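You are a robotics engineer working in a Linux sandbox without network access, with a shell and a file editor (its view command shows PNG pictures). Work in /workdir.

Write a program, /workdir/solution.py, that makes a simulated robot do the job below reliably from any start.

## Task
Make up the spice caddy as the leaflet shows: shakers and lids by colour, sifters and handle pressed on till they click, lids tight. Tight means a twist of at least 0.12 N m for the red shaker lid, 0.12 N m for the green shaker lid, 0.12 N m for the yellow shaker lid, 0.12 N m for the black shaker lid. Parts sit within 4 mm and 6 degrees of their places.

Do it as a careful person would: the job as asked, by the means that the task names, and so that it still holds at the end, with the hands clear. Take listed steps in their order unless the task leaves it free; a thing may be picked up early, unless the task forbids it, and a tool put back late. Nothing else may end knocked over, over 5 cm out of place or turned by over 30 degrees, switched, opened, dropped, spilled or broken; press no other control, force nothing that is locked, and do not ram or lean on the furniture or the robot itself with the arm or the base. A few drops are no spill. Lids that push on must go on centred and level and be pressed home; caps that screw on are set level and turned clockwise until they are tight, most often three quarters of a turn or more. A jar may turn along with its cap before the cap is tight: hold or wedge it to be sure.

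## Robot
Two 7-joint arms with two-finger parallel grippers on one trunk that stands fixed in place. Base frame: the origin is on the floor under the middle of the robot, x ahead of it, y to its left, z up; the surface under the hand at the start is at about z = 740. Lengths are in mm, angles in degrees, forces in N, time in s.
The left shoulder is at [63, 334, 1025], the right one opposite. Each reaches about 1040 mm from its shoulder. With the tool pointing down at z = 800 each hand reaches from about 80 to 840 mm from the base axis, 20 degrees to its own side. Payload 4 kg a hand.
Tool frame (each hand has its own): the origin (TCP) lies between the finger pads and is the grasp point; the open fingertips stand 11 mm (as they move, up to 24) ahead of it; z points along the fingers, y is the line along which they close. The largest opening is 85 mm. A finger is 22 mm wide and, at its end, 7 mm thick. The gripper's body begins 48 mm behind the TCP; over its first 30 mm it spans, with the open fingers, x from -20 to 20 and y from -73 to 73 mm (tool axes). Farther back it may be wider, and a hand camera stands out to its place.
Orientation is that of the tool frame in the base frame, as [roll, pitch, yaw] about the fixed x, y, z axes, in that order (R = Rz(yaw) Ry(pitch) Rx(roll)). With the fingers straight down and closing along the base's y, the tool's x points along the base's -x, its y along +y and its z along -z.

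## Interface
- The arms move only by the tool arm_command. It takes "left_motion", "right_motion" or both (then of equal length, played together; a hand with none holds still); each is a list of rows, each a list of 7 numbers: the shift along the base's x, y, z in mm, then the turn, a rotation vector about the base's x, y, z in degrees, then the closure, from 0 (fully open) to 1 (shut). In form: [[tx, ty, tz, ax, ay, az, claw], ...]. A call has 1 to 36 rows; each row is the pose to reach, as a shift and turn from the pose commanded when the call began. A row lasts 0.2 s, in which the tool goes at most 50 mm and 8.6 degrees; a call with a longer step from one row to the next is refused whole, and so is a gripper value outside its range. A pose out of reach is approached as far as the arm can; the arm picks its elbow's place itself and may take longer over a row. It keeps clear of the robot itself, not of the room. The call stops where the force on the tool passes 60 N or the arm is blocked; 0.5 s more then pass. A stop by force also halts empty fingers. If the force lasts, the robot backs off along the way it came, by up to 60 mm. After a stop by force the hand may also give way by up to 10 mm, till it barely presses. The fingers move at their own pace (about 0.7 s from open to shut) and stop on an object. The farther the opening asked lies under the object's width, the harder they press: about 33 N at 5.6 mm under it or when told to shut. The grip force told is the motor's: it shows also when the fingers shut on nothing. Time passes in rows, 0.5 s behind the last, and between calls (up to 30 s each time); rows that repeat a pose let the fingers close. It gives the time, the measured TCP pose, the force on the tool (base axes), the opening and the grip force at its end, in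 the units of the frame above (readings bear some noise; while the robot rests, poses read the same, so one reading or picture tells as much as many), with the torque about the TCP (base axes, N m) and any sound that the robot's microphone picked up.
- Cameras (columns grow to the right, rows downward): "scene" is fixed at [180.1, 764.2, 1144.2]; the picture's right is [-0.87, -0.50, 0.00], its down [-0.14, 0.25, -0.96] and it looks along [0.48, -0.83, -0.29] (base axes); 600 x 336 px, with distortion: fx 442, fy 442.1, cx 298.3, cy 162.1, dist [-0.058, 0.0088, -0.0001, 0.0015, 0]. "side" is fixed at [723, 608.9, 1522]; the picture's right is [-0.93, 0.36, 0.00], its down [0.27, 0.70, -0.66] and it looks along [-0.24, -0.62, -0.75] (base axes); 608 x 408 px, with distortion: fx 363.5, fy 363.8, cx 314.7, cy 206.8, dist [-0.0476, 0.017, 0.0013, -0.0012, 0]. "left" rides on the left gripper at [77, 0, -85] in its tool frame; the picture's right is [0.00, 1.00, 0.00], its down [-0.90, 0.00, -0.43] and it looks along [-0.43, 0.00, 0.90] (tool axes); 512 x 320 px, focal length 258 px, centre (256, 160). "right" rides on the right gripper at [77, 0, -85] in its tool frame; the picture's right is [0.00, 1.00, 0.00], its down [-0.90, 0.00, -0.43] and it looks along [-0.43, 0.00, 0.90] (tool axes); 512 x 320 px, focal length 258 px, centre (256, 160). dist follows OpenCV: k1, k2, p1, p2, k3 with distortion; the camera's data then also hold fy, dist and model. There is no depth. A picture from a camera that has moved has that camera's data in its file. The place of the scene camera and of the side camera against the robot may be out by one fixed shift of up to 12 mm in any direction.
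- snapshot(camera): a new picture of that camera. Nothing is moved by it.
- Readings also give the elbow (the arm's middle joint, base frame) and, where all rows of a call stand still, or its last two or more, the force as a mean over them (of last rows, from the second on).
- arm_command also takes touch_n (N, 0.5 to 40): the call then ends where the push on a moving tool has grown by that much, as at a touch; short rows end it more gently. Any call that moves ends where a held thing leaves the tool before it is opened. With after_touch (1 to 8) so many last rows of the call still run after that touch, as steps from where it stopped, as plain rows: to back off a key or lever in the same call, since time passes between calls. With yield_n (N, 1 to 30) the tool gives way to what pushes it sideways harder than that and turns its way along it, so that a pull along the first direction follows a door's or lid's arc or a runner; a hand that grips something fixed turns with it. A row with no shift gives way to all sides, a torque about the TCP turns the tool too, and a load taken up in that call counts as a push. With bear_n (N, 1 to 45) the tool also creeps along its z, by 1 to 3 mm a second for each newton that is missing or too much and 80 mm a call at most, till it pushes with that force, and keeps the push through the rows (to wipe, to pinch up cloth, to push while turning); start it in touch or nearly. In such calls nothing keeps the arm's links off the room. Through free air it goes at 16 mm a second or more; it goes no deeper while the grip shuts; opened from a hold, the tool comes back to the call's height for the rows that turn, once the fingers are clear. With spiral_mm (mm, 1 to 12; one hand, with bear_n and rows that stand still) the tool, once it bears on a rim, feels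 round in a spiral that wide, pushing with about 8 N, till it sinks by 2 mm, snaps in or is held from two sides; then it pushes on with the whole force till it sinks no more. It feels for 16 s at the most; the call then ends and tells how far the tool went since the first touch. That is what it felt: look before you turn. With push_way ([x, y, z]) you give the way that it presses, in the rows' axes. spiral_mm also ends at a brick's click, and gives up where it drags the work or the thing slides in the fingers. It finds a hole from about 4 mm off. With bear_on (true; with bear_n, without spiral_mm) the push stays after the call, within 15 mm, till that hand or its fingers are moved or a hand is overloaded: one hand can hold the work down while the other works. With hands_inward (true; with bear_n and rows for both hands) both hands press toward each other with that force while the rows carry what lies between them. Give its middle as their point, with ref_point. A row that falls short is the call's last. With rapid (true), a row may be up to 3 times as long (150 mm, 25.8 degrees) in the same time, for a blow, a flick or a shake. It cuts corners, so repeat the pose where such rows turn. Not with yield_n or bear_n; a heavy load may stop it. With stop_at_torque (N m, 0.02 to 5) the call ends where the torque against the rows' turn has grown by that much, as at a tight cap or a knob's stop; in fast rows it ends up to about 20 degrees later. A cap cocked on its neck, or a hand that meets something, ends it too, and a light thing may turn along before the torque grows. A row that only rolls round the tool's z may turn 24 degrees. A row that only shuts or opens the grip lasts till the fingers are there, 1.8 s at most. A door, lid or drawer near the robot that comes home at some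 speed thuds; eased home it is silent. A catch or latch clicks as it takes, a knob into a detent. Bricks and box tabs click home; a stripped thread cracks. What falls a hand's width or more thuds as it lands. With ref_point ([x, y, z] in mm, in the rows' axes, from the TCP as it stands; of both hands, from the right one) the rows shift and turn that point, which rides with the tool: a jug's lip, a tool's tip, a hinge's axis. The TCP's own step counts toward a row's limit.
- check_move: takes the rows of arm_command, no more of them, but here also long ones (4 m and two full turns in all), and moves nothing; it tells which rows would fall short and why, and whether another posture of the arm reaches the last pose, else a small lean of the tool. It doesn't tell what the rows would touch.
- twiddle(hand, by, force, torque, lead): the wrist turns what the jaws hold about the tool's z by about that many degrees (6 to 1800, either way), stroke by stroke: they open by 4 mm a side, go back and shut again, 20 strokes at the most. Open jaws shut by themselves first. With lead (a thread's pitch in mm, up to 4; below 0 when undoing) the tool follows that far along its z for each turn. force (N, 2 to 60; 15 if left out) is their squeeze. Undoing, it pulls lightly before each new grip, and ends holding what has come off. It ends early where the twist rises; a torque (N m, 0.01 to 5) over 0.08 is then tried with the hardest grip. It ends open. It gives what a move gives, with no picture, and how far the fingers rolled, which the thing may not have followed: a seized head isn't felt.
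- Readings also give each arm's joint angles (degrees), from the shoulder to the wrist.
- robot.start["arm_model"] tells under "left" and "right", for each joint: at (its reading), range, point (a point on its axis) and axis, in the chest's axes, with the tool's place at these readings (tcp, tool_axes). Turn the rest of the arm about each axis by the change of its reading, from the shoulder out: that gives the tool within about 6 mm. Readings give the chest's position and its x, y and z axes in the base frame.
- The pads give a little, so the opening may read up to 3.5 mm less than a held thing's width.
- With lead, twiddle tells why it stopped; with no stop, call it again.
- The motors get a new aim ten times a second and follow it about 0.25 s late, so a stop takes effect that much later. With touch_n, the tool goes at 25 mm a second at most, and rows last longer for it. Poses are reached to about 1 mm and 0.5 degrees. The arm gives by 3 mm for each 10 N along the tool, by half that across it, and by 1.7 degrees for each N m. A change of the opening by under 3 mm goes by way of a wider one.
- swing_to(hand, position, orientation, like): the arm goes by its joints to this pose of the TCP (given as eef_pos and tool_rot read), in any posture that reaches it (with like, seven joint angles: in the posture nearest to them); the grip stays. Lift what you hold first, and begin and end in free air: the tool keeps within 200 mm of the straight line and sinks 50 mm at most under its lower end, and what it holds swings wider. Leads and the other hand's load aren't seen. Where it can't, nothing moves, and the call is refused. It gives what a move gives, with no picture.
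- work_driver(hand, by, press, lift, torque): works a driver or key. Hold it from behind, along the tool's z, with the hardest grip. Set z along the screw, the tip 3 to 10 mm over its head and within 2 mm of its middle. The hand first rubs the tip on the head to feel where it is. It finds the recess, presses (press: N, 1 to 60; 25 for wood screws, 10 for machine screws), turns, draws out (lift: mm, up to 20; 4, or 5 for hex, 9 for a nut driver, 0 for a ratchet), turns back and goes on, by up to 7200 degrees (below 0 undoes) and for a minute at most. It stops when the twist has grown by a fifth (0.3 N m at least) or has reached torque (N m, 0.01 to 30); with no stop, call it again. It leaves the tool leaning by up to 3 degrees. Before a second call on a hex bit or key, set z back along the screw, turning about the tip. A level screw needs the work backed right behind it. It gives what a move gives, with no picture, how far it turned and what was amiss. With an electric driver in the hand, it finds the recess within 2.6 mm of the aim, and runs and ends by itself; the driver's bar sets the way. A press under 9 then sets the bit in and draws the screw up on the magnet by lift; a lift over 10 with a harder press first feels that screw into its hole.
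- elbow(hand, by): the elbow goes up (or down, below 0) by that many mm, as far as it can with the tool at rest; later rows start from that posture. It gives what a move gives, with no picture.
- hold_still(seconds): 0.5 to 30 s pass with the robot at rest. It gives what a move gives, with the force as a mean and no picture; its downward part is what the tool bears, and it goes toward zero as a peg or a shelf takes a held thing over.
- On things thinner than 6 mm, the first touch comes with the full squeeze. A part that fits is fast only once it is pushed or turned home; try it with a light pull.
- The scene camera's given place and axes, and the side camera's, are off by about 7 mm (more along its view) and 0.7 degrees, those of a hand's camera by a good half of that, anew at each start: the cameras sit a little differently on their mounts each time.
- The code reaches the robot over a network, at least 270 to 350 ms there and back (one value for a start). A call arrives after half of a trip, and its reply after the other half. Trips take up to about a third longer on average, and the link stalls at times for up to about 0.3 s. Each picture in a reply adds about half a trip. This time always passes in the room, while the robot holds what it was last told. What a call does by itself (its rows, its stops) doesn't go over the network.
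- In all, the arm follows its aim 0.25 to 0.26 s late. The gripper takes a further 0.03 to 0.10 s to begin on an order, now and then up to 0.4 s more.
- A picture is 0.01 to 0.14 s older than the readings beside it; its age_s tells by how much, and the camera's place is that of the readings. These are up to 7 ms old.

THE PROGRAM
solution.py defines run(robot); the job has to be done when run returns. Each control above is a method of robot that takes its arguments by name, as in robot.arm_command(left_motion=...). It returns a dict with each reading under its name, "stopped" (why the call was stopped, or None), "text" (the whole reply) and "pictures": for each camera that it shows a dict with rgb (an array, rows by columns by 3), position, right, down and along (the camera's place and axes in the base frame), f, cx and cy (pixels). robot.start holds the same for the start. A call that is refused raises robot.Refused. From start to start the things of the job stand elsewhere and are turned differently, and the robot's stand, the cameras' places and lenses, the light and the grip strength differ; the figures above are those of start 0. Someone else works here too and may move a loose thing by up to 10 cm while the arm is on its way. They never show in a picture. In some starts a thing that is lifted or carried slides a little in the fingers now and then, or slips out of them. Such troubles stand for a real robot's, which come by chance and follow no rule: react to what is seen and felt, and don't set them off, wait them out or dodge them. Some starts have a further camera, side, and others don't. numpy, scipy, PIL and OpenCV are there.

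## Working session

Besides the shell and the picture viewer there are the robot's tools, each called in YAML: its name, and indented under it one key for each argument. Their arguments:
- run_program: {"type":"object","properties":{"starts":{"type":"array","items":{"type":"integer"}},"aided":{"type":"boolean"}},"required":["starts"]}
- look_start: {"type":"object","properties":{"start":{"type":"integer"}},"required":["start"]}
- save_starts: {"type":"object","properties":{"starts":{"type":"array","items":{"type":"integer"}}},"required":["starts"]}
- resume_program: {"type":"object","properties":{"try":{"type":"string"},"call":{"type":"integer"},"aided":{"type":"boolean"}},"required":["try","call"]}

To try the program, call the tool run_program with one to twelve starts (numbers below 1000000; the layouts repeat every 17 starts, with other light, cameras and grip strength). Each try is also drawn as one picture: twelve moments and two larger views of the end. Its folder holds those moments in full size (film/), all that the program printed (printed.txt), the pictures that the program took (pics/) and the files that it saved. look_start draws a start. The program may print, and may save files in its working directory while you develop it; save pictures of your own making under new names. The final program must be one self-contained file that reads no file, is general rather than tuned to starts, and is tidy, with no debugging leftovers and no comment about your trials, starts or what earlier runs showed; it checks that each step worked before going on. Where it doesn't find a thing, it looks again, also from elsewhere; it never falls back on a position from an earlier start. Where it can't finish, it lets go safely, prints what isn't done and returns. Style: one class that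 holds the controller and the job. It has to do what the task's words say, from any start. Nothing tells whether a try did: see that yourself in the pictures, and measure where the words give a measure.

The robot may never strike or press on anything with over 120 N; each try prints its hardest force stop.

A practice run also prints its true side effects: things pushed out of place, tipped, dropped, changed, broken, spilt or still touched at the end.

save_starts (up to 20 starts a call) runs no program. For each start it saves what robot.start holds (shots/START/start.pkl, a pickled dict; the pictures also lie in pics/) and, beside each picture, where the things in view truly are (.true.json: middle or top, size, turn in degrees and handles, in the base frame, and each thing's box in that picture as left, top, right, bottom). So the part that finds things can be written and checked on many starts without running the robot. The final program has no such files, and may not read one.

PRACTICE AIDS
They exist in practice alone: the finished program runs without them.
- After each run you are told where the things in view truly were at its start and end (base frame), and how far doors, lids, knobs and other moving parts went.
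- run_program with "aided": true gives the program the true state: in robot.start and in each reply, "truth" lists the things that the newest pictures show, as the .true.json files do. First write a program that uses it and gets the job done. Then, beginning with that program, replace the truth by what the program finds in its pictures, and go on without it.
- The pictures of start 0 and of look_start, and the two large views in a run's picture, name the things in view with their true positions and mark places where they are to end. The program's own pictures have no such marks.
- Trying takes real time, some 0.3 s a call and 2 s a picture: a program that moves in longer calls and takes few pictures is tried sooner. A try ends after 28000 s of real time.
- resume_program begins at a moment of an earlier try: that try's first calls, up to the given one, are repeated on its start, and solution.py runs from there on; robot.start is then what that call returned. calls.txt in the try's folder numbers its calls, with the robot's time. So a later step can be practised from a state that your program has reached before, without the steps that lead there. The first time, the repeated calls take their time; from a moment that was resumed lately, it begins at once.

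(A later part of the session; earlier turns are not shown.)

View /workdir/v/chk103.png

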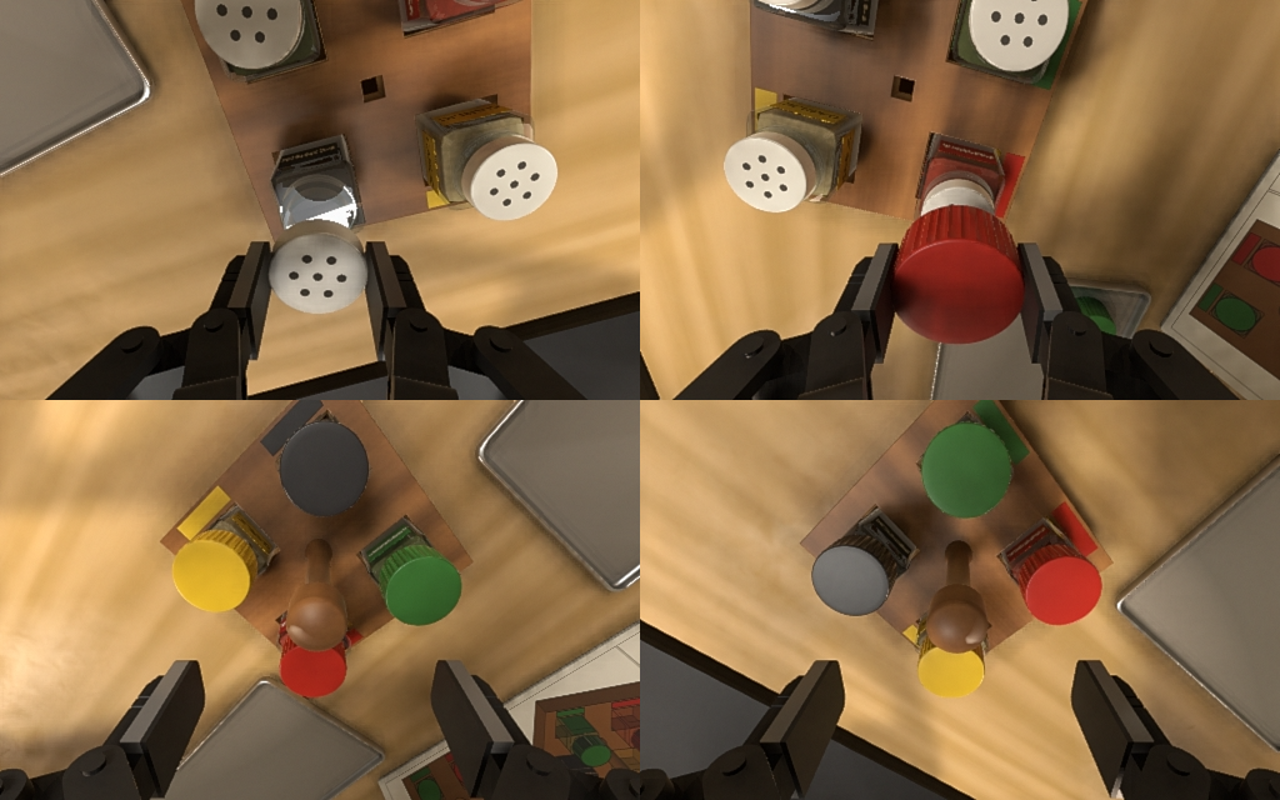

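View /workdir/v/ends.png

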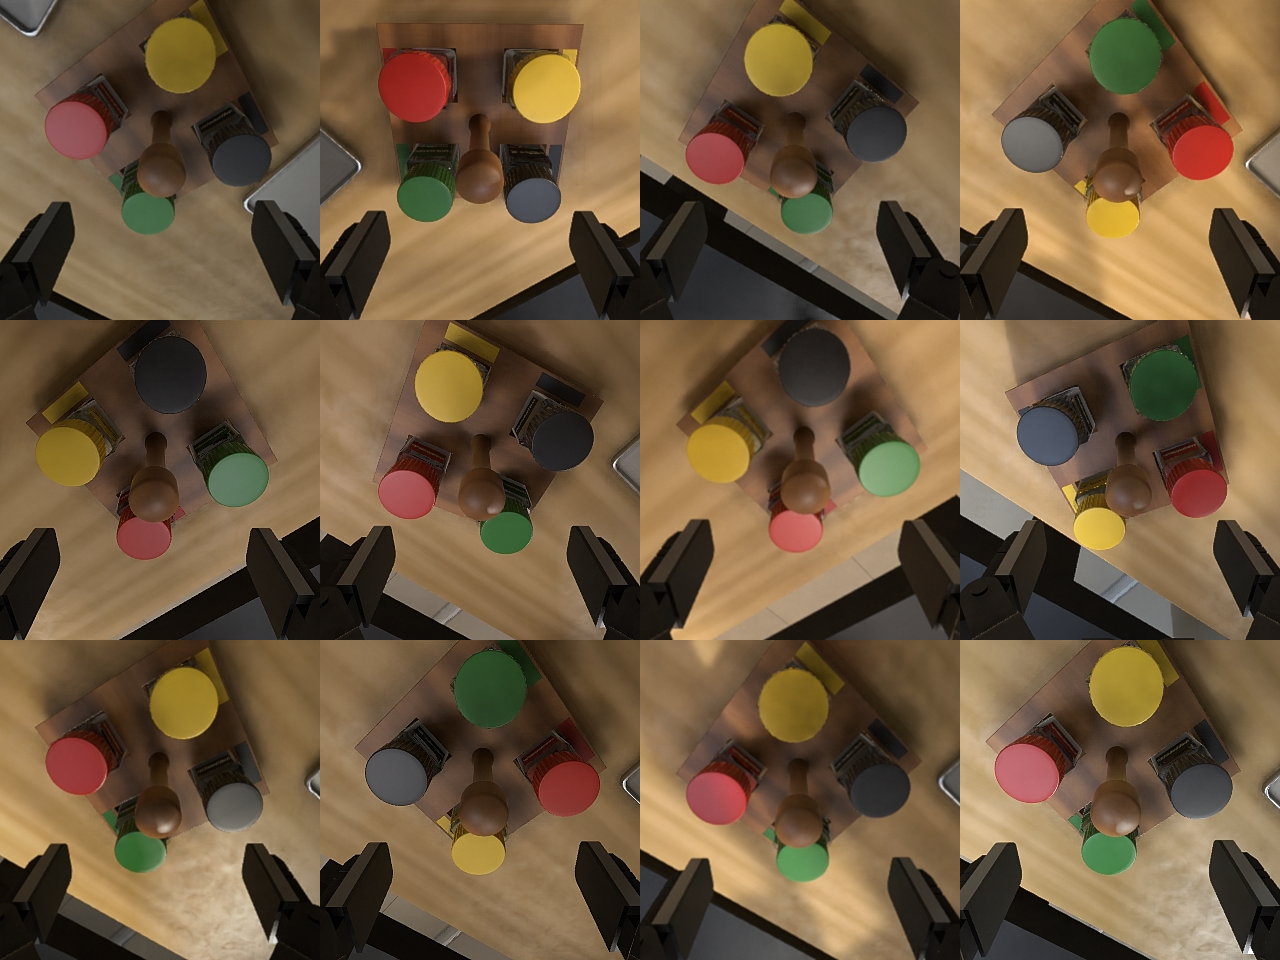

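run_program:
  starts: [112,113,114,115,116,1234,5678,24680,97531,314159,271828,654321]

```text
start 112: the program ran to its end; ended at 934 s after 336 calls; force stops 0; side effects: none; picture: runs/021_start112/film.png
truly, at the start (base frame, mm): spice caddy middle [615.0, 51.0, 757.0], turned 165.0 degrees; paprika shaker middle [654.0, 245.0, 788.0], turned -83.0 degrees; oregano shaker middle [461.0, 359.0, 784.0], turned 41.0 degrees; garlic shaker middle [578.0, 237.0, 788.0], turned 170.0 degrees; pepper shaker middle [632.0, 329.0, 788.0], turned -38.0 degrees; white sifter middle [555.0, -112.0, 749.0], turned 0.0 degrees; red shaker lid middle [719.0, -280.0, 752.0], turned -82.0 degrees; white sifter middle [550.0, -190.0, 749.0], turned 90.0 degrees; green shaker lid middle [635.0, -132.0, 756.0], turned 90.0 degrees; white sifter middle [550.0, -250.0, 749.0], turned 90.0 degrees; yellow shaker lid middle [635.0, -312.0, 756.0], turned 90.0 degrees; white sifter middle [570.0, -304.0, 749.0], turned 86.0 degrees; black shaker lid middle [635.0, -192.0, 756.0], turned 90.0 degrees; caddy handle middle [595.0, -365.0, 819.0], turned 90.0 degrees; lid tray middle [595.0, -250.0, 754.0], turned -90.0 degrees; shaker tray middle [604.0, 290.0, 746.0], turned -86.0 degrees
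truly, at the end (base frame, mm): spice caddy middle [456.0, 59.0, 757.0], turned 164.0 degrees; paprika shaker middle [513.0, 91.0, 792.0], turned 163.0 degrees; oregano shaker middle [424.0, 116.0, 792.0], turned -17.0 degrees; garlic shaker middle [488.0, 2.0, 792.0], turned -108.0 degrees; pepper shaker middle [399.0, 28.0, 792.0], turned -16.0 degrees; white sifter middle [399.0, 28.0, 834.0], turned -61.0 degrees; red shaker lid middle [513.0, 91.0, 831.0], turned 36.0 degrees; white sifter middle [513.0, 91.0, 834.0], turned -168.0 degrees; green shaker lid middle [424.0, 116.0, 831.0], turned -3.0 degrees; white sifter middle [424.0, 116.0, 834.0], turned 88.0 degrees; yellow shaker lid middle [488.0, 2.0, 831.0], turned -93.0 degrees; white sifter middle [488.0, 2.0, 834.0], turned -142.0 degrees; black shaker lid middle [399.0, 28.0, 831.0], turned 104.0 degrees; caddy handle middle [456.0, 59.0, 826.0], turned 125.0 degrees; lid tray middle [595.0, -250.0, 754.0], turned -90.0 degrees; shaker tray middle [604.0, 290.0, 746.0], turned -86.0 degrees

start 113: the program ran to its end; ended at 958 s after 343 calls; force stops 0; side effects: none; picture: runs/021_start113/film.png
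truly, at the start (base frame, mm): spice caddy middle [604.0, 162.0, 757.0], turned -69.0 degrees; paprika shaker middle [643.0, 352.0, 788.0], turned -87.0 degrees; oregano shaker middle [432.0, 392.0, 784.0], turned -75.0 degrees; garlic shaker middle [570.0, 370.0, 788.0], turned 3.0 degrees; pepper shaker middle [643.0, 448.0, 788.0], turned -92.0 degrees; white sifter middle [442.0, -51.0, 745.0], turned 166.0 degrees; red shaker lid middle [654.0, -158.0, 756.0], turned 95.0 degrees; white sifter middle [564.0, -104.0, 749.0], turned 95.0 degrees; green shaker lid middle [643.0, -39.0, 756.0], turned 95.0 degrees; white sifter middle [569.0, -164.0, 749.0], turned 95.0 degrees; yellow shaker lid middle [660.0, -218.0, 756.0], turned 95.0 degrees; white sifter middle [460.0, -181.0, 745.0], turned 103.0 degrees; black shaker lid middle [649.0, -98.0, 756.0], turned 95.0 degrees; caddy handle middle [625.0, -274.0, 819.0], turned 95.0 degrees; lid tray middle [614.0, -160.0, 754.0], turned -85.0 degrees; shaker tray middle [595.0, 400.0, 746.0], turned -90.0 degrees
truly, at the end (base frame, mm): spice caddy middle [443.0, 111.0, 757.0], turned -75.0 degrees; paprika shaker middle [386.0, 143.0, 792.0], turned -166.0 degrees; oregano shaker middle [411.0, 54.0, 792.0], turned -76.0 degrees; garlic shaker middle [475.0, 167.0, 792.0], turned -77.0 degrees; pepper shaker middle [499.0, 78.0, 792.0], turned 104.0 degrees; white sifter middle [386.0, 143.0, 834.0], turned 180.0 degrees; red shaker lid middle [386.0, 143.0, 831.0], turned 19.0 degrees; white sifter middle [411.0, 54.0, 834.0], turned 110.0 degrees; green shaker lid middle [411.0, 54.0, 831.0], turned 80.0 degrees; white sifter middle [475.0, 167.0, 834.0], turned 33.0 degrees; yellow shaker lid middle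 [475.0, 167.0, 831.0], turned 123.0 degrees; white sifter middle [499.0, 78.0, 834.0], turned -153.0 degrees; black shaker lid middle [499.0, 78.0, 831.0], turned -160.0 degrees; caddy handle middle [443.0, 111.0, 826.0], turned 129.0 degrees; shaker tray middle [595.0, 400.0, 746.0], turned -90.0 degrees; lid tray middle [614.0, -160.0, 754.0], turned -85.0 degrees
setback in install shaker yellow (the left hand stopped in row 5 (left hand): the held thing left the tool; the commanded pose is now the measured one)

start 114: the program ran to its end; ended at 917 s after 325 calls; force stops 0; side effects: none; picture: runs/021_start114/film.png
truly, at the start (base frame, mm): spice caddy middle [637.0, 77.0, 757.0], turned -92.0 degrees; paprika shaker middle [667.0, 281.0, 788.0], turned -64.0 degrees; oregano shaker middle [597.0, 348.0, 788.0], turned -94.0 degrees; garlic shaker middle [494.0, 309.0, 784.0], turned -164.0 degrees; pepper shaker middle [631.0, 467.0, 784.0], turned 98.0 degrees; white sifter middle [480.0, -85.0, 745.0], turned 115.0 degrees; red shaker lid middle [708.0, -239.0, 756.0], turned 92.0 degrees; white sifter middle [622.0, -180.0, 749.0], turned 92.0 degrees; green shaker lid middle [705.0, -119.0, 756.0], turned 92.0 degrees; white sifter middle [519.0, -276.0, 745.0], turned -150.0 degrees; yellow shaker lid middle [710.0, -299.0, 756.0], turned 92.0 degrees; white sifter middle [521.0, -372.0, 745.0], turned 161.0 degrees; black shaker lid middle [707.0, -179.0, 756.0], turned 92.0 degrees; caddy handle middle [672.0, -353.0, 819.0], turned 92.0 degrees; shaker tray middle [645.0, 300.0, 746.0], turned -90.0 degrees; lid tray middle [668.0, -238.0, 754.0], turned -88.0 degrees
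truly, at the end (base frame, mm): spice caddy middle [494.0, 64.0, 757.0], turned -100.0 degrees; paprika shaker middle [455.0, 117.0, 792.0], turned -10.0 degrees; oregano shaker middle [441.0, 26.0, 792.0], turned -102.0 degrees; garlic shaker middle [547.0, 102.0, 792.0], turned 77.0 degrees; pepper shaker middle [531.0, 11.0, 792.0], turned 169.0 degrees; white sifter middle [441.0, 26.0, 834.0], turned 117.0 degrees; red shaker lid middle [455.0, 117.0, 831.0], turned 6.0 degrees; white sifter middle [455.0, 117.0, 834.0], turned 51.0 degrees; green shaker lid middle [441.0, 26.0, 831.0], turned 49.0 degrees; white sifter middle [531.0, 11.0, 834.0], turned -56.0 degrees; yellow shaker lid middle [547.0, 102.0, 831.0], turned -56.0 degrees; white sifter middle [547.0, 102.0, 834.0], turned 89.0 degrees; black shaker lid middle [531.0, 11.0, 831.0], turned -174.0 degrees; caddy handle middle [494.0, 64.0, 826.0], turned 123.0 degrees; lid tray middle [668.0, -238.0, 754.0], turned -88.0 degrees; shaker tray middle [645.0, 300.0, 746.0], turned -90.0 degrees

start 115: the program ran to its end; ended at 1075 s after 381 calls; force stops 0; side effects: none; picture: runs/021_start115/film.png
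truly, at the start (base frame, mm): spice caddy middle [643.0, -16.0, 757.0], turned -7.0 degrees; paprika shaker middle [688.0, 172.0, 788.0], turned -93.0 degrees; oregano shaker middle [558.0, 403.0, 784.0], turned -28.0 degrees; garlic shaker middle [570.0, 180.0, 788.0], turned 165.0 degrees; pepper shaker middle [698.0, 267.0, 788.0], turned -98.0 degrees; white sifter middle [503.0, -166.0, 745.0], turned 107.0 degrees; red shaker lid middle [697.0, -315.0, 756.0], turned 86.0 degrees; white sifter middle [506.0, -248.0, 745.0], turned -91.0 degrees; green shaker lid middle [724.0, -191.0, 756.0], turned 8.0 degrees; white sifter middle [496.0, -358.0, 745.0], turned 55.0 degrees; yellow shaker lid middle [713.0, -413.0, 756.0], turned 171.0 degrees; white sifter middle [598.0, -391.0, 749.0], turned 174.0 degrees; black shaker lid middle [701.0, -255.0, 756.0], turned 86.0 degrees; caddy handle middle [606.0, -520.0, 756.0], turned -18.0 degrees; shaker tray middle [645.0, 224.0, 746.0], turned -96.0 degrees; lid tray middle [657.0, -310.0, 754.0], turned -94.0 degrees
truly, at the end (base frame, mm): spice caddy middle [495.0, 3.0, 757.0], turned -7.0 degrees; paprika shaker middle [444.0, -36.0, 792.0], turned -97.0 degrees; oregano shaker middle [536.0, -48.0, 792.0], turned 83.0 degrees; garlic shaker middle [454.0, 54.0, 792.0], turned 172.0 degrees; pepper shaker middle [546.0, 43.0, 792.0], turned 171.0 degrees; white sifter middle [536.0, -48.0, 834.0], turned -170.0 degrees; red shaker lid middle [444.0, -36.0, 831.0], turned 86.0 degrees; white sifter middle [454.0, 54.0, 834.0], turned -125.0 degrees; green shaker lid middle [536.0, -48.0, 831.0], turned 62.0 degrees; white sifter middle [546.0, 43.0, 834.0], turned -17.0 degrees; yellow shaker lid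 middle [454.0, 54.0, 831.0], turned 109.0 degrees; white sifter middle [444.0, -36.0, 834.0], turned -147.0 degrees; black shaker lid middle [546.0, 43.0, 831.0], turned 17.0 degrees; caddy handle middle [495.0, 3.0, 826.0], turned 78.0 degrees; lid tray middle [657.0, -310.0, 754.0], turned -94.0 degrees; shaker tray middle [645.0, 224.0, 746.0], turned -96.0 degrees
setback in install sifter black (the right hand stopped in row 3 (right hand): the held thing left the tool; the commanded pose is now the measured one)
setback in install lid yellow (the lid has slid in the fingers)

start 116: the program ran to its end; ended at 946 s after 327 calls; force stops 0; side effects: none; picture: runs/021_start116/film.png
truly, at the start (base frame, mm): spice caddy middle [641.0, 118.0, 757.0], turned -176.0 degrees; paprika shaker middle [693.0, 302.0, 788.0], turned -87.0 degrees; oregano shaker middle [586.0, 363.0, 788.0], turned 71.0 degrees; garlic shaker middle [592.0, 281.0, 788.0], turned -171.0 degrees; pepper shaker middle [800.0, 395.0, 784.0], turned 8.0 degrees; white sifter middle [465.0, -59.0, 745.0], turned 159.0 degrees; red shaker lid middle [694.0, -203.0, 756.0], turned 92.0 degrees; white sifter middle [607.0, -144.0, 749.0], turned 92.0 degrees; green shaker lid middle [690.0, -83.0, 756.0], turned 92.0 degrees; white sifter middle [600.0, -202.0, 749.0], turned -13.0 degrees; yellow shaker lid middle [723.0, -285.0, 756.0], turned 172.0 degrees; white sifter middle [611.0, -263.0, 749.0], turned 92.0 degrees; black shaker lid middle [692.0, -143.0, 756.0], turned 92.0 degrees; caddy handle middle [658.0, -317.0, 819.0], turned 92.0 degrees; lid tray middle [654.0, -202.0, 754.0], turned -88.0 degrees; shaker tray middle [645.0, 350.0, 746.0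], turned -90.0 degrees
truly, at the end (base frame, mm): spice caddy middle [460.0, 100.0, 757.0], turned 179.0 degrees; paprika shaker middle [506.0, 146.0, 792.0], turned 179.0 degrees; oregano shaker middle [414.0, 147.0, 792.0], turned -1.0 degrees; garlic shaker middle [506.0, 54.0, 792.0], turned -93.0 degrees; pepper shaker middle [413.0, 55.0, 792.0], turned -1.0 degrees; white sifter middle [506.0, 146.0, 834.0], turned 97.0 degrees; red shaker lid middle [506.0, 146.0, 831.0], turned -31.0 degrees; white sifter middle [414.0, 147.0, 834.0], turned 45.0 degrees; green shaker lid middle [414.0, 147.0, 831.0], turned -1.0 degrees; white sifter middle [506.0, 54.0, 834.0], turned 119.0 degrees; yellow shaker lid middle [506.0, 54.0, 831.0], turned -72.0 degrees; white sifter middle [413.0, 55.0, 834.0], turned 62.0 degrees; black shaker lid middle [413.0, 55.0, 831.0], turned 122.0 degrees; caddy handle middle [460.0, 100.0, 826.0], turned 171.0 degrees; shaker tray middle [645.0, 350.0, 746.0], turned -90.0 degrees; lid tray middle [654.0, -202.0, 754.0], turned -88.0 degrees

start 1234: the program ran to its end; ended at 972 s after 348 calls; force stops 0; side effects: none; picture: runs/021_start1234/film.png
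truly, at the start (base frame, mm): spice caddy middle [615.0, 51.0, 757.0], turned 165.0 degrees; paprika shaker middle [654.0, 245.0, 788.0], turned -83.0 degrees; oregano shaker middle [461.0, 359.0, 784.0], turned 41.0 degrees; garlic shaker middle [578.0, 237.0, 788.0], turned 170.0 degrees; pepper shaker middle [632.0, 329.0, 788.0], turned -38.0 degrees; white sifter middle [555.0, -112.0, 749.0], turned 0.0 degrees; red shaker lid middle [719.0, -280.0, 752.0], turned -82.0 degrees; white sifter middle [550.0, -190.0, 749.0], turned 90.0 degrees; green shaker lid middle [635.0, -132.0, 756.0], turned 90.0 degrees; white sifter middle [550.0, -250.0, 749.0], turned 90.0 degrees; yellow shaker lid middle [635.0, -312.0, 756.0], turned 90.0 degrees; white sifter middle [570.0, -304.0, 749.0], turned 86.0 degrees; black shaker lid middle [635.0, -192.0, 756.0], turned 90.0 degrees; caddy handle middle [595.0, -365.0, 819.0], turned 90.0 degrees; lid tray middle [595.0, -250.0, 754.0], turned -90.0 degrees; shaker tray middle [604.0, 290.0, 746.0], turned -86.0 degrees
truly, at the end (base frame, mm): spice caddy middle [476.0, 62.0, 757.0], turned 161.0 degrees; paprika shaker middle [534.0, 91.0, 792.0], turned 160.0 degrees; oregano shaker middle [447.0, 121.0, 792.0], turned -19.0 degrees; garlic shaker middle [505.0, 4.0, 792.0], turned -111.0 degrees; pepper shaker middle [417.0, 33.0, 792.0], turned -21.0 degrees; white sifter middle [417.0, 33.0, 834.0], turned 5.0 degrees; red shaker lid middle [534.0, 91.0, 831.0], turned 34.0 degrees; white sifter middle [534.0, 91.0, 834.0], turned 176.0 degrees; green shaker lid middle [447.0, 121.0, 831.0], turned -7.0 degrees; white sifter middle [447.0, 121.0, 834.0], turned 89.0 degrees; yellow shaker lid middle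 [505.0, 4.0, 831.0], turned -96.0 degrees; white sifter middle [505.0, 4.0, 834.0], turned -145.0 degrees; black shaker lid middle [417.0, 33.0, 831.0], turned 100.0 degrees; caddy handle middle [476.0, 62.0, 826.0], turned 130.0 degrees; lid tray middle [595.0, -250.0, 754.0], turned -90.0 degrees; shaker tray middle [604.0, 290.0, 746.0], turned -86.0 degrees

start 5678: the program ran to its end; ended at 935 s after 325 calls; force stops 0; side effects: none; picture: runs/021_start5678/film.png
truly, at the start (base frame, mm): spice caddy middle [655.0, -46.0, 757.0], turned -85.0 degrees; paprika shaker middle [687.0, 126.0, 788.0], turned -116.0 degrees; oregano shaker middle [604.0, 231.0, 788.0], turned -91.0 degrees; garlic shaker middle [507.0, 224.0, 784.0], turned 86.0 degrees; pepper shaker middle [713.0, 365.0, 784.0], turned -168.0 degrees; white sifter middle [467.0, -159.0, 745.0], turned 53.0 degrees; red shaker lid middle [685.0, -352.0, 756.0], turned 90.0 degrees; white sifter middle [504.0, -276.0, 745.0], turned 70.0 degrees; green shaker lid middle [685.0, -232.0, 756.0], turned 90.0 degrees; white sifter middle [600.0, -350.0, 749.0], turned 90.0 degrees; yellow shaker lid middle [685.0, -412.0, 756.0], turned 90.0 degrees; white sifter middle [600.0, -410.0, 749.0], turned 90.0 degrees; black shaker lid middle [685.0, -292.0, 756.0], turned 90.0 degrees; caddy handle middle [645.0, -465.0, 819.0], turned 90.0 degrees; shaker tray middle [654.0, 186.0, 746.0], turned -87.0 degrees; caddy leaflet middle [888.0, -117.0, 873.0], turned -88.0 degrees
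truly, at the end (base frame, mm): spice caddy middle [444.0, -15.0, 757.0], turned -92.0 degrees; paprika shaker middle [399.0, 32.0, 792.0], turned 178.0 degrees; oregano shaker middle [397.0, -60.0, 792.0], turned -92.0 degrees; garlic shaker middle [492.0, 30.0, 792.0], turned -3.0 degrees; pepper shaker middle [489.0, -62.0, 792.0], turned -4.0 degrees; white sifter middle [492.0, 30.0, 834.0], turned -41.0 degrees; red shaker lid middle [399.0, 32.0, 831.0], turned 117.0 degrees; white sifter middle [397.0, -60.0, 834.0], turned 112.0 degrees; green shaker lid middle [397.0, -60.0, 831.0], turned 72.0 degrees; white sifter middle [399.0, 32.0, 834.0], turned 102.0 degrees; yellow shaker lid middle [492.0, 30.0, 831.0], turned 101.0 degrees; white sifter middle [489.0, -62.0, 834.0], turned -156.0 degrees; black shaker lid middle [489.0, -62.0, 831.0], turned -171.0 degrees; caddy handle middle [444.0, -15.0, 826.0], turned 143.0 degrees; lid tray middle [645.0, -350.0, 754.0], turned -90.0 degrees

start 24680: the program ran to its end; ended at 1044 s after 361 calls; force stops 0; side effects: none; picture: runs/021_start24680/film.png
truly, at the start (base frame, mm): spice caddy middle [643.0, -16.0, 757.0], turned -7.0 degrees; paprika shaker middle [688.0, 172.0, 788.0], turned -93.0 degrees; oregano shaker middle [558.0, 403.0, 784.0], turned -28.0 degrees; garlic shaker middle [570.0, 180.0, 788.0], turned 165.0 degrees; pepper shaker middle [698.0, 267.0, 788.0], turned -98.0 degrees; white sifter middle [503.0, -166.0, 745.0], turned 107.0 degrees; red shaker lid middle [697.0, -315.0, 756.0], turned 86.0 degrees; white sifter middle [506.0, -248.0, 745.0], turned -91.0 degrees; green shaker lid middle [724.0, -191.0, 756.0], turned 8.0 degrees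; white sifter middle [496.0, -358.0, 745.0], turned 55.0 degrees; yellow shaker lid middle [713.0, -413.0, 756.0], turned 171.0 degrees; white sifter middle [598.0, -391.0, 749.0], turned 174.0 degrees; black shaker lid middle [701.0, -255.0, 756.0], turned 86.0 degrees; caddy handle middle [606.0, -520.0, 756.0], turned -18.0 degrees; lid tray middle [657.0, -310.0, 754.0], turned -94.0 degrees; shaker tray middle [645.0, 224.0, 746.0], turned -96.0 degrees
truly, at the end (base frame, mm): spice caddy middle [522.0, 5.0, 757.0], turned -11.0 degrees; paprika shaker middle [469.0, -32.0, 792.0], turned -103.0 degrees; oregano shaker middle [559.0, -49.0, 792.0], turned 77.0 degrees; garlic shaker middle [486.0, 59.0, 792.0], turned 169.0 degrees; pepper shaker middle [576.0, 42.0, 792.0], turned 167.0 degrees; white sifter middle [559.0, -49.0, 834.0], turned -175.0 degrees; red shaker lid middle [469.0, -32.0, 831.0], turned 74.0 degrees; white sifter middle [486.0, 59.0, 834.0], turned -131.0 degrees; green shaker lid middle [559.0, -49.0, 831.0], turned 146.0 degrees; white sifter middle [576.0, 42.0, 834.0], turned -117.0 degrees; yellow shaker lid middle [486.0, 59.0, 831.0], turned 146.0 degrees; white sifter middle [469.0, -32.0, 834.0], turned -153.0 degrees; black shaker lid middle [576.0, 42.0, 831.0], turned 13.0 degrees; caddy handle middle [522.0, 5.0, 826.0], turned 56.0 degrees; lid tray middle [657.0, -310.0, 754.0], turned -94.0 degrees; shaker tray middle [645.0, 224.0, 746.0], turned -96.0 degrees
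setback in install sifter black (the sifter has slid in the fingers)

start 97531: the program ran to its end; ended at 1028 s after 359 calls; force stops 0; side effects: none; picture: runs/021_start97531/film.png
truly, at the start (base frame, mm): spice caddy middle [654.0, 76.0, 757.0], turned -90.0 degrees; paprika shaker middle [691.0, 294.0, 788.0], turned -119.0 degrees; oregano shaker middle [607.0, 402.0, 788.0], turned -89.0 degrees; garlic shaker middle [482.0, 306.0, 784.0], turned 125.0 degrees; pepper shaker middle [672.0, 429.0, 788.0], turned 104.0 degrees; white sifter middle [502.0, -56.0, 745.0], turned -99.0 degrees; red shaker lid middle [688.0, -207.0, 756.0], turned 91.0 degrees; white sifter middle [522.0, -146.0, 745.0], turned -136.0 degrees; green shaker lid middle [710.0, -77.0, 756.0], turned 143.0 degrees; white sifter middle [533.0, -226.0, 745.0], turned 115.0 degrees; yellow shaker lid middle [710.0, -315.0, 756.0], turned -121.0 degrees; white sifter middle [604.0, -266.0, 749.0], turned 91.0 degrees; black shaker lid middle [688.0, -147.0, 756.0], turned 91.0 degrees; caddy handle middle [608.0, -393.0, 758.0], turned 69.0 degrees; lid tray middle [648.0, -206.0, 754.0], turned -89.0 degrees
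truly, at the end (base frame, mm): spice caddy middle [468.0, 94.0, 757.0], turned -99.0 degrees; paprika shaker middle [429.0, 147.0, 792.0], turned -99.0 degrees; oregano shaker middle [415.0, 55.0, 792.0], turned -101.0 degrees; garlic shaker middle [519.0, 133.0, 792.0], turned -9.0 degrees; pepper shaker middle [506.0, 42.0, 792.0], turned 169.0 degrees; white sifter middle [506.0, 42.0, 834.0], turned -19.0 degrees; red shaker lid middle [429.0, 147.0, 831.0], turned 22.0 degrees; white sifter middle [415.0, 55.0, 834.0], turned -117.0 degrees; green shaker lid middle [415.0, 55.0, 831.0], turned 161.0 degrees; white sifter middle [519.0, 133.0, 834.0], turned -100.0 degrees; yellow shaker lid middle [519.0, 133.0, 831.0], turned -13.0 degrees; white sifter middle [429.0, 147.0, 834.0], turned 66.0 degrees; black shaker lid middle [506.0, 42.0, 831.0], turned -174.0 degrees; caddy handle middle [468.0, 94.0, 826.0], turned 32.0 degrees; shaker tray middle [659.0, 358.0, 746.0], turned -85.0 degrees; lid tray middle [648.0, -206.0, 754.0], turned -89.0 degrees
setback in bring_caddy_near (the caddy has moved)

start 314159: the program ran to its end; ended at 1066 s after 380 calls; force stops 0; side effects: none; picture: runs/021_start314159/film.png
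truly, at the start (base frame, mm): spice caddy middle [571.0, 108.0, 757.0], turned 140.0 degrees; paprika shaker middle [660.0, 283.0, 788.0], turned 2.0 degrees; oregano shaker middle [548.0, 371.0, 788.0], turned -92.0 degrees; garlic shaker middle [547.0, 302.0, 788.0], turned -88.0 degrees; pepper shaker middle [629.0, 367.0, 788.0], turned -64.0 degrees; white sifter middle [550.0, -80.0, 749.0], turned 90.0 degrees; red shaker lid middle [635.0, -202.0, 756.0], turned 90.0 degrees; white sifter middle [550.0, -140.0, 749.0], turned 90.0 degrees; green shaker lid middle [623.0, -75.0, 756.0], turned 27.0 degrees; white sifter middle [550.0, -200.0, 749.0], turned 90.0 degrees; yellow shaker lid middle [635.0, -262.0, 756.0], turned 90.0 degrees; white sifter middle [550.0, -260.0, 749.0], turned 90.0 degrees; black shaker lid middle [739.0, -161.0, 752.0], turned 75.0 degrees; caddy handle middle [567.0, -344.0, 762.0], turned 25.0 degrees; lid tray middle [595.0, -200.0, 754.0], turned -90.0 degrees; shaker tray middle [595.0, 350.0, 746.0], turned -90.0 degrees
truly, at the end (base frame, mm): spice caddy middle [451.0, 106.0, 757.0], turned 137.0 degrees; paprika shaker middle [517.0, 108.0, 792.0], turned -45.0 degrees; oregano shaker middle [450.0, 171.0, 792.0], turned -134.0 degrees; garlic shaker middle [453.0, 41.0, 792.0], turned -45.0 degrees; pepper shaker middle [386.0, 104.0, 792.0], turned -135.0 degrees; white sifter middle [386.0, 104.0, 834.0], turned 30.0 degrees; red shaker lid middle [517.0, 108.0, 831.0], turned -180.0 degrees; white sifter middle [453.0, 41.0, 834.0], turned 165.0 degrees; green shaker lid middle [450.0, 171.0, 831.0], turned -92.0 degrees; white sifter middle [450.0, 171.0, 834.0], turned -43.0 degrees; yellow shaker lid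 middle [453.0, 41.0, 831.0], turned 165.0 degrees; white sifter middle [517.0, 108.0, 834.0], turned -180.0 degrees; black shaker lid middle [386.0, 104.0, 831.0], turned 75.0 degrees; caddy handle middle [451.0, 106.0, 826.0], turned 113.0 degrees; shaker tray middle [595.0, 350.0, 746.0], turned -90.0 degrees; lid tray middle [595.0, -200.0, 754.0], turned -90.0 degrees

start 271828: the program ran to its end; ended at 1059 s after 385 calls; force stops 0; side effects: none; picture: runs/021_start271828/film.png
truly, at the start (base frame, mm): spice caddy middle [604.0, 10.0, 757.0], turned -99.0 degrees; paprika shaker middle [640.0, 207.0, 788.0], turned 56.0 degrees; oregano shaker middle [473.0, 248.0, 784.0], turned -35.0 degrees; garlic shaker middle [555.0, 209.0, 788.0], turned -89.0 degrees; pepper shaker middle [655.0, 322.0, 788.0], turned -63.0 degrees; white sifter middle [550.0, -180.0, 749.0], turned 90.0 degrees; red shaker lid middle [635.0, -302.0, 756.0], turned 90.0 degrees; white sifter middle [550.0, -240.0, 749.0], turned 90.0 degrees; green shaker lid middle [663.0, -225.0, 756.0], turned -96.0 degrees; white sifter middle [550.0, -300.0, 749.0], turned 90.0 degrees; yellow shaker lid middle [658.0, -389.0, 756.0], turned -120.0 degrees; white sifter middle [561.0, -355.0, 749.0], turned -99.0 degrees; black shaker lid middle [756.0, -243.0, 752.0], turned -46.0 degrees; caddy handle middle [595.0, -415.0, 819.0], turned 90.0 degrees; lid tray middle [595.0, -300.0, 754.0], turned -90.0 degrees; shaker tray middle [604.0, 256.0, 746.0], turned -91.0 degrees
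truly, at the end (base frame, mm): spice caddy middle [529.0, 10.0, 757.0], turned -103.0 degrees; paprika shaker middle [494.0, 65.0, 792.0], turned 77.0 degrees; oregano shaker middle [474.0, -25.0, 792.0], turned -15.0 degrees; garlic shaker middle [584.0, 45.0, 792.0], turned 75.0 degrees; pepper shaker middle [564.0, -45.0, 792.0], turned -16.0 degrees; white sifter middle [584.0, 45.0, 834.0], turned 135.0 degrees; red shaker lid middle [494.0, 65.0, 831.0], turned 62.0 degrees; white sifter middle [564.0, -45.0, 834.0], turned 130.0 degrees; green shaker lid middle [474.0, -25.0, 831.0], turned -66.0 degrees; white sifter middle [494.0, 65.0, 834.0], turned 107.0 degrees; yellow shaker lid middle [584.0, 45.0, 831.0], turned 44.0 degrees; white sifter middle [474.0, -25.0, 834.0], turned -147.0 degrees; black shaker lid middle [564.0, -45.0, 831.0], turned 57.0 degrees; caddy handle middle [529.0, 10.0, 826.0], turned 167.0 degrees; lid tray middle [595.0, -300.0, 754.0], turned -90.0 degrees; shaker tray middle [604.0, 256.0, 746.0], turned -91.0 degrees
setback in install shaker yellow (the shaker has slid in the fingers)
setback in install sifter red (the sifter has slid in the fingers)

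start 654321: the program ran to its end; ended at 971 s after 351 calls; force stops 0; side effects: none; picture: runs/021_start654321/film.png
truly, at the start (base frame, mm): spice caddy middle [596.0, 157.0, 757.0], turned -90.0 degrees; paprika shaker middle [619.0, 432.0, 788.0], turned -137.0 degrees; oregano shaker middle [532.0, 529.0, 784.0], turned 81.0 degrees; garlic shaker middle [572.0, 347.0, 788.0], turned 137.0 degrees; pepper shaker middle [742.0, 497.0, 784.0], turned 140.0 degrees; white sifter middle [550.0, -30.0, 749.0], turned 90.0 degrees; red shaker lid middle [635.0, -152.0, 756.0], turned 90.0 degrees; white sifter middle [550.0, -90.0, 749.0], turned 90.0 degrees; green shaker lid middle [635.0, -32.0, 756.0], turned 90.0 degrees; white sifter middle [550.0, -150.0, 749.0], turned 90.0 degrees; yellow shaker lid middle [635.0, -212.0, 756.0], turned 90.0 degrees; white sifter middle [463.0, -227.0, 745.0], turned -96.0 degrees; black shaker lid middle [721.0, -110.0, 752.0], turned 138.0 degrees; caddy handle middle [595.0, -265.0, 819.0], turned 90.0 degrees; lid tray middle [595.0, -150.0, 754.0], turned -90.0 degrees; shaker tray middle [595.0, 400.0, 746.0], turned -90.0 degrees
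truly, at the end (base frame, mm): spice caddy middle [410.0, 147.0, 757.0], turned -90.0 degrees; paprika shaker middle [364.0, 193.0, 792.0], turned 178.0 degrees; oregano shaker middle [364.0, 100.0, 792.0], turned 90.0 degrees; garlic shaker middle [457.0, 193.0, 792.0], turned 89.0 degrees; pepper shaker middle [458.0, 101.0, 792.0], turned 180.0 degrees; white sifter middle [364.0, 193.0, 834.0], turned 107.0 degrees; red shaker lid middle [364.0, 193.0, 831.0], turned 32.0 degrees; white sifter middle [364.0, 100.0, 834.0], turned 90.0 degrees; green shaker lid middle [364.0, 100.0, 831.0], turned 60.0 degrees; white sifter middle [457.0, 193.0, 834.0], turned -135.0 degrees; yellow shaker lid middle [457.0, 193.0, 831.0], turned -121.0 degrees; white sifter middle [458.0, 101.0, 834.0], turned 14.0 degrees; black shaker lid middle [458.0, 101.0, 831.0], turned -114.0 degrees; caddy handle middle [410.0, 147.0, 826.0], turned 123.0 degrees; shaker tray middle [595.0, 400.0, 746.0], turned -90.0 degrees; lid tray middle [595.0, -150.0, 754.0], turned -90.0 degrees
```

```bash
cd /workdir && python3 - <<'EOF'
from PIL import Image
import glob
ims=[]
for d in sorted(glob.glob('runs/021_start*')):
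    f=sorted(glob.glob(d+'/pics/*_right.png')+glob.glob(d+'/pics/*_left.png'),key=lambda p:int(p.split('/')[-1][:3]))[-1]
    ims.append(Image.open(f).crop((96,0,416,320)))
    print(d, open(d+'/calls.txt').read().count('twiddle'), open(d+'/solution.py').read()==open('solution.py').read(), 'not ' in open(d+'/printed.txt').read())
s=Image.new('RGB',(4*320,3*320))
for i,m in enumerate(ims): s.paste(m,(i%4*320,i//4*320))
s.save('v/ends2.png')
EOF
grep -n "^import\|^from\|^class\|^def run\|print(" solution.py; grep -c "development\|_OPT\|pickle" solution.py
```

```text
runs/021_start112 4 True False
runs/021_start113 4 True False
runs/021_start114 4 True False
runs/021_start115 4 True False
runs/021_start116 4 True False
runs/021_start1234 4 True False
runs/021_start24680 4 True False
runs/021_start271828 4 True False
runs/021_start314159 4 True False
runs/021_start5678 4 True False
runs/021_start654321 4 True False
runs/021_start97531 4 True False
6:import contextlib
7:import itertools
8:from types import SimpleNamespace as Record
10:import cv2
11:import numpy as np
12:from scipy import ndimage
13:from scipy.spatial.transform import Rotation
643:def footprint(item, margin):
656:        bare |= footprint(item, 14)
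848:class CaddyMaker:
1117:            free = ~np.any([footprint(item, 40) for item in self.things()], 0)
1132:        return ~np.any([self.depth >= 0] + [footprint(item, 2) for item in taken], 0)
1136:        found = search(masked(views, self.parts()), kind, colour, self.unclaimed(kind, but) & ~footprint(self.caddy, 5))
1445:        taken = np.any([footprint(item, 0) for item in self.trays + self.loose], 0)
1617:                    print(f"not seen in its place: the {name(seat.kind, seat.colour)}")
1628:                print("setback in", step.__name__, *arguments, f"({setback})")
1639:            print("not done:", step.__name__, *arguments)
1642:def run(robot):
0
```

View /workdir/v/ends2.png

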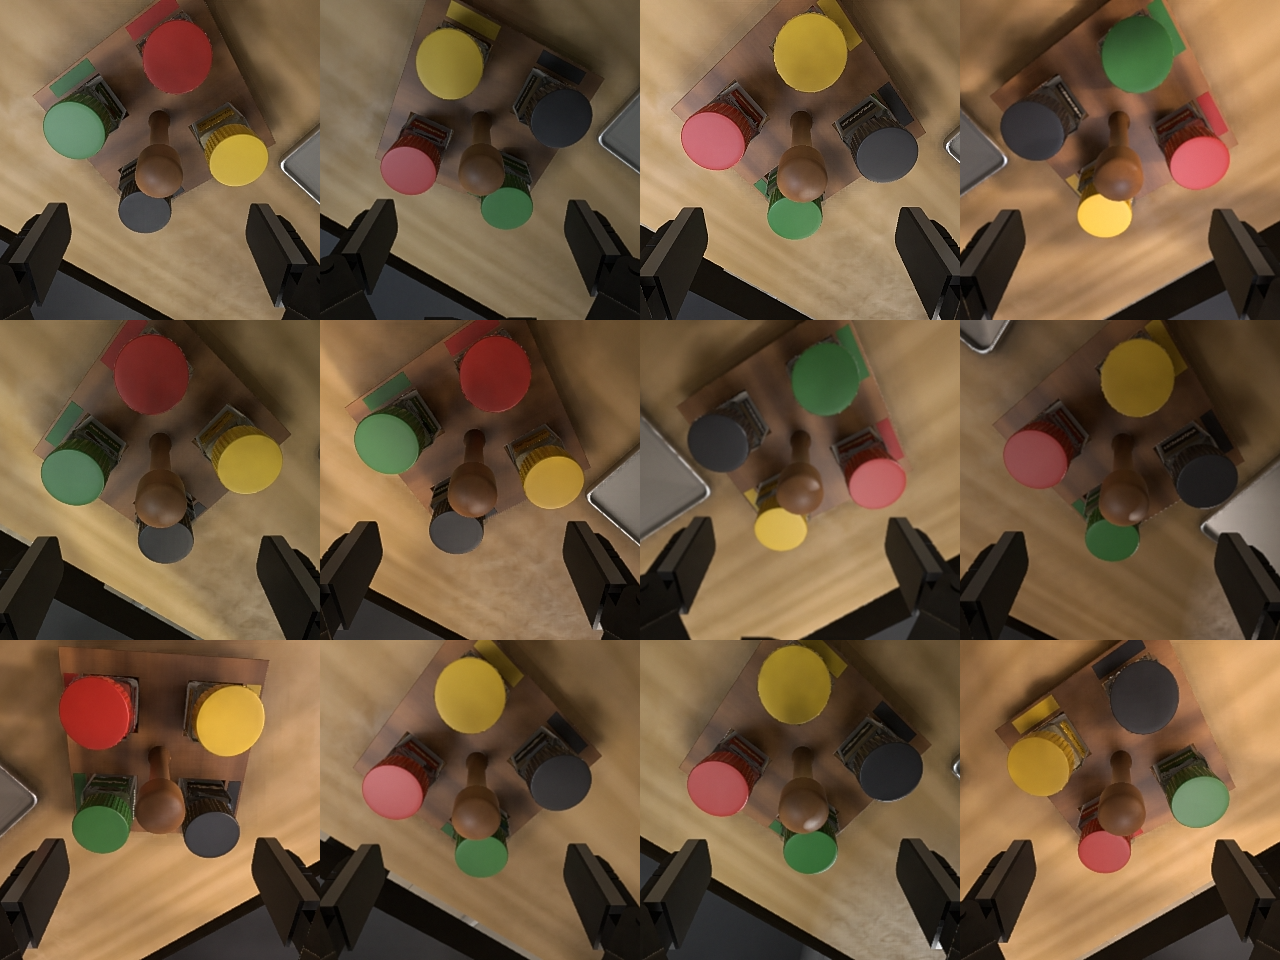

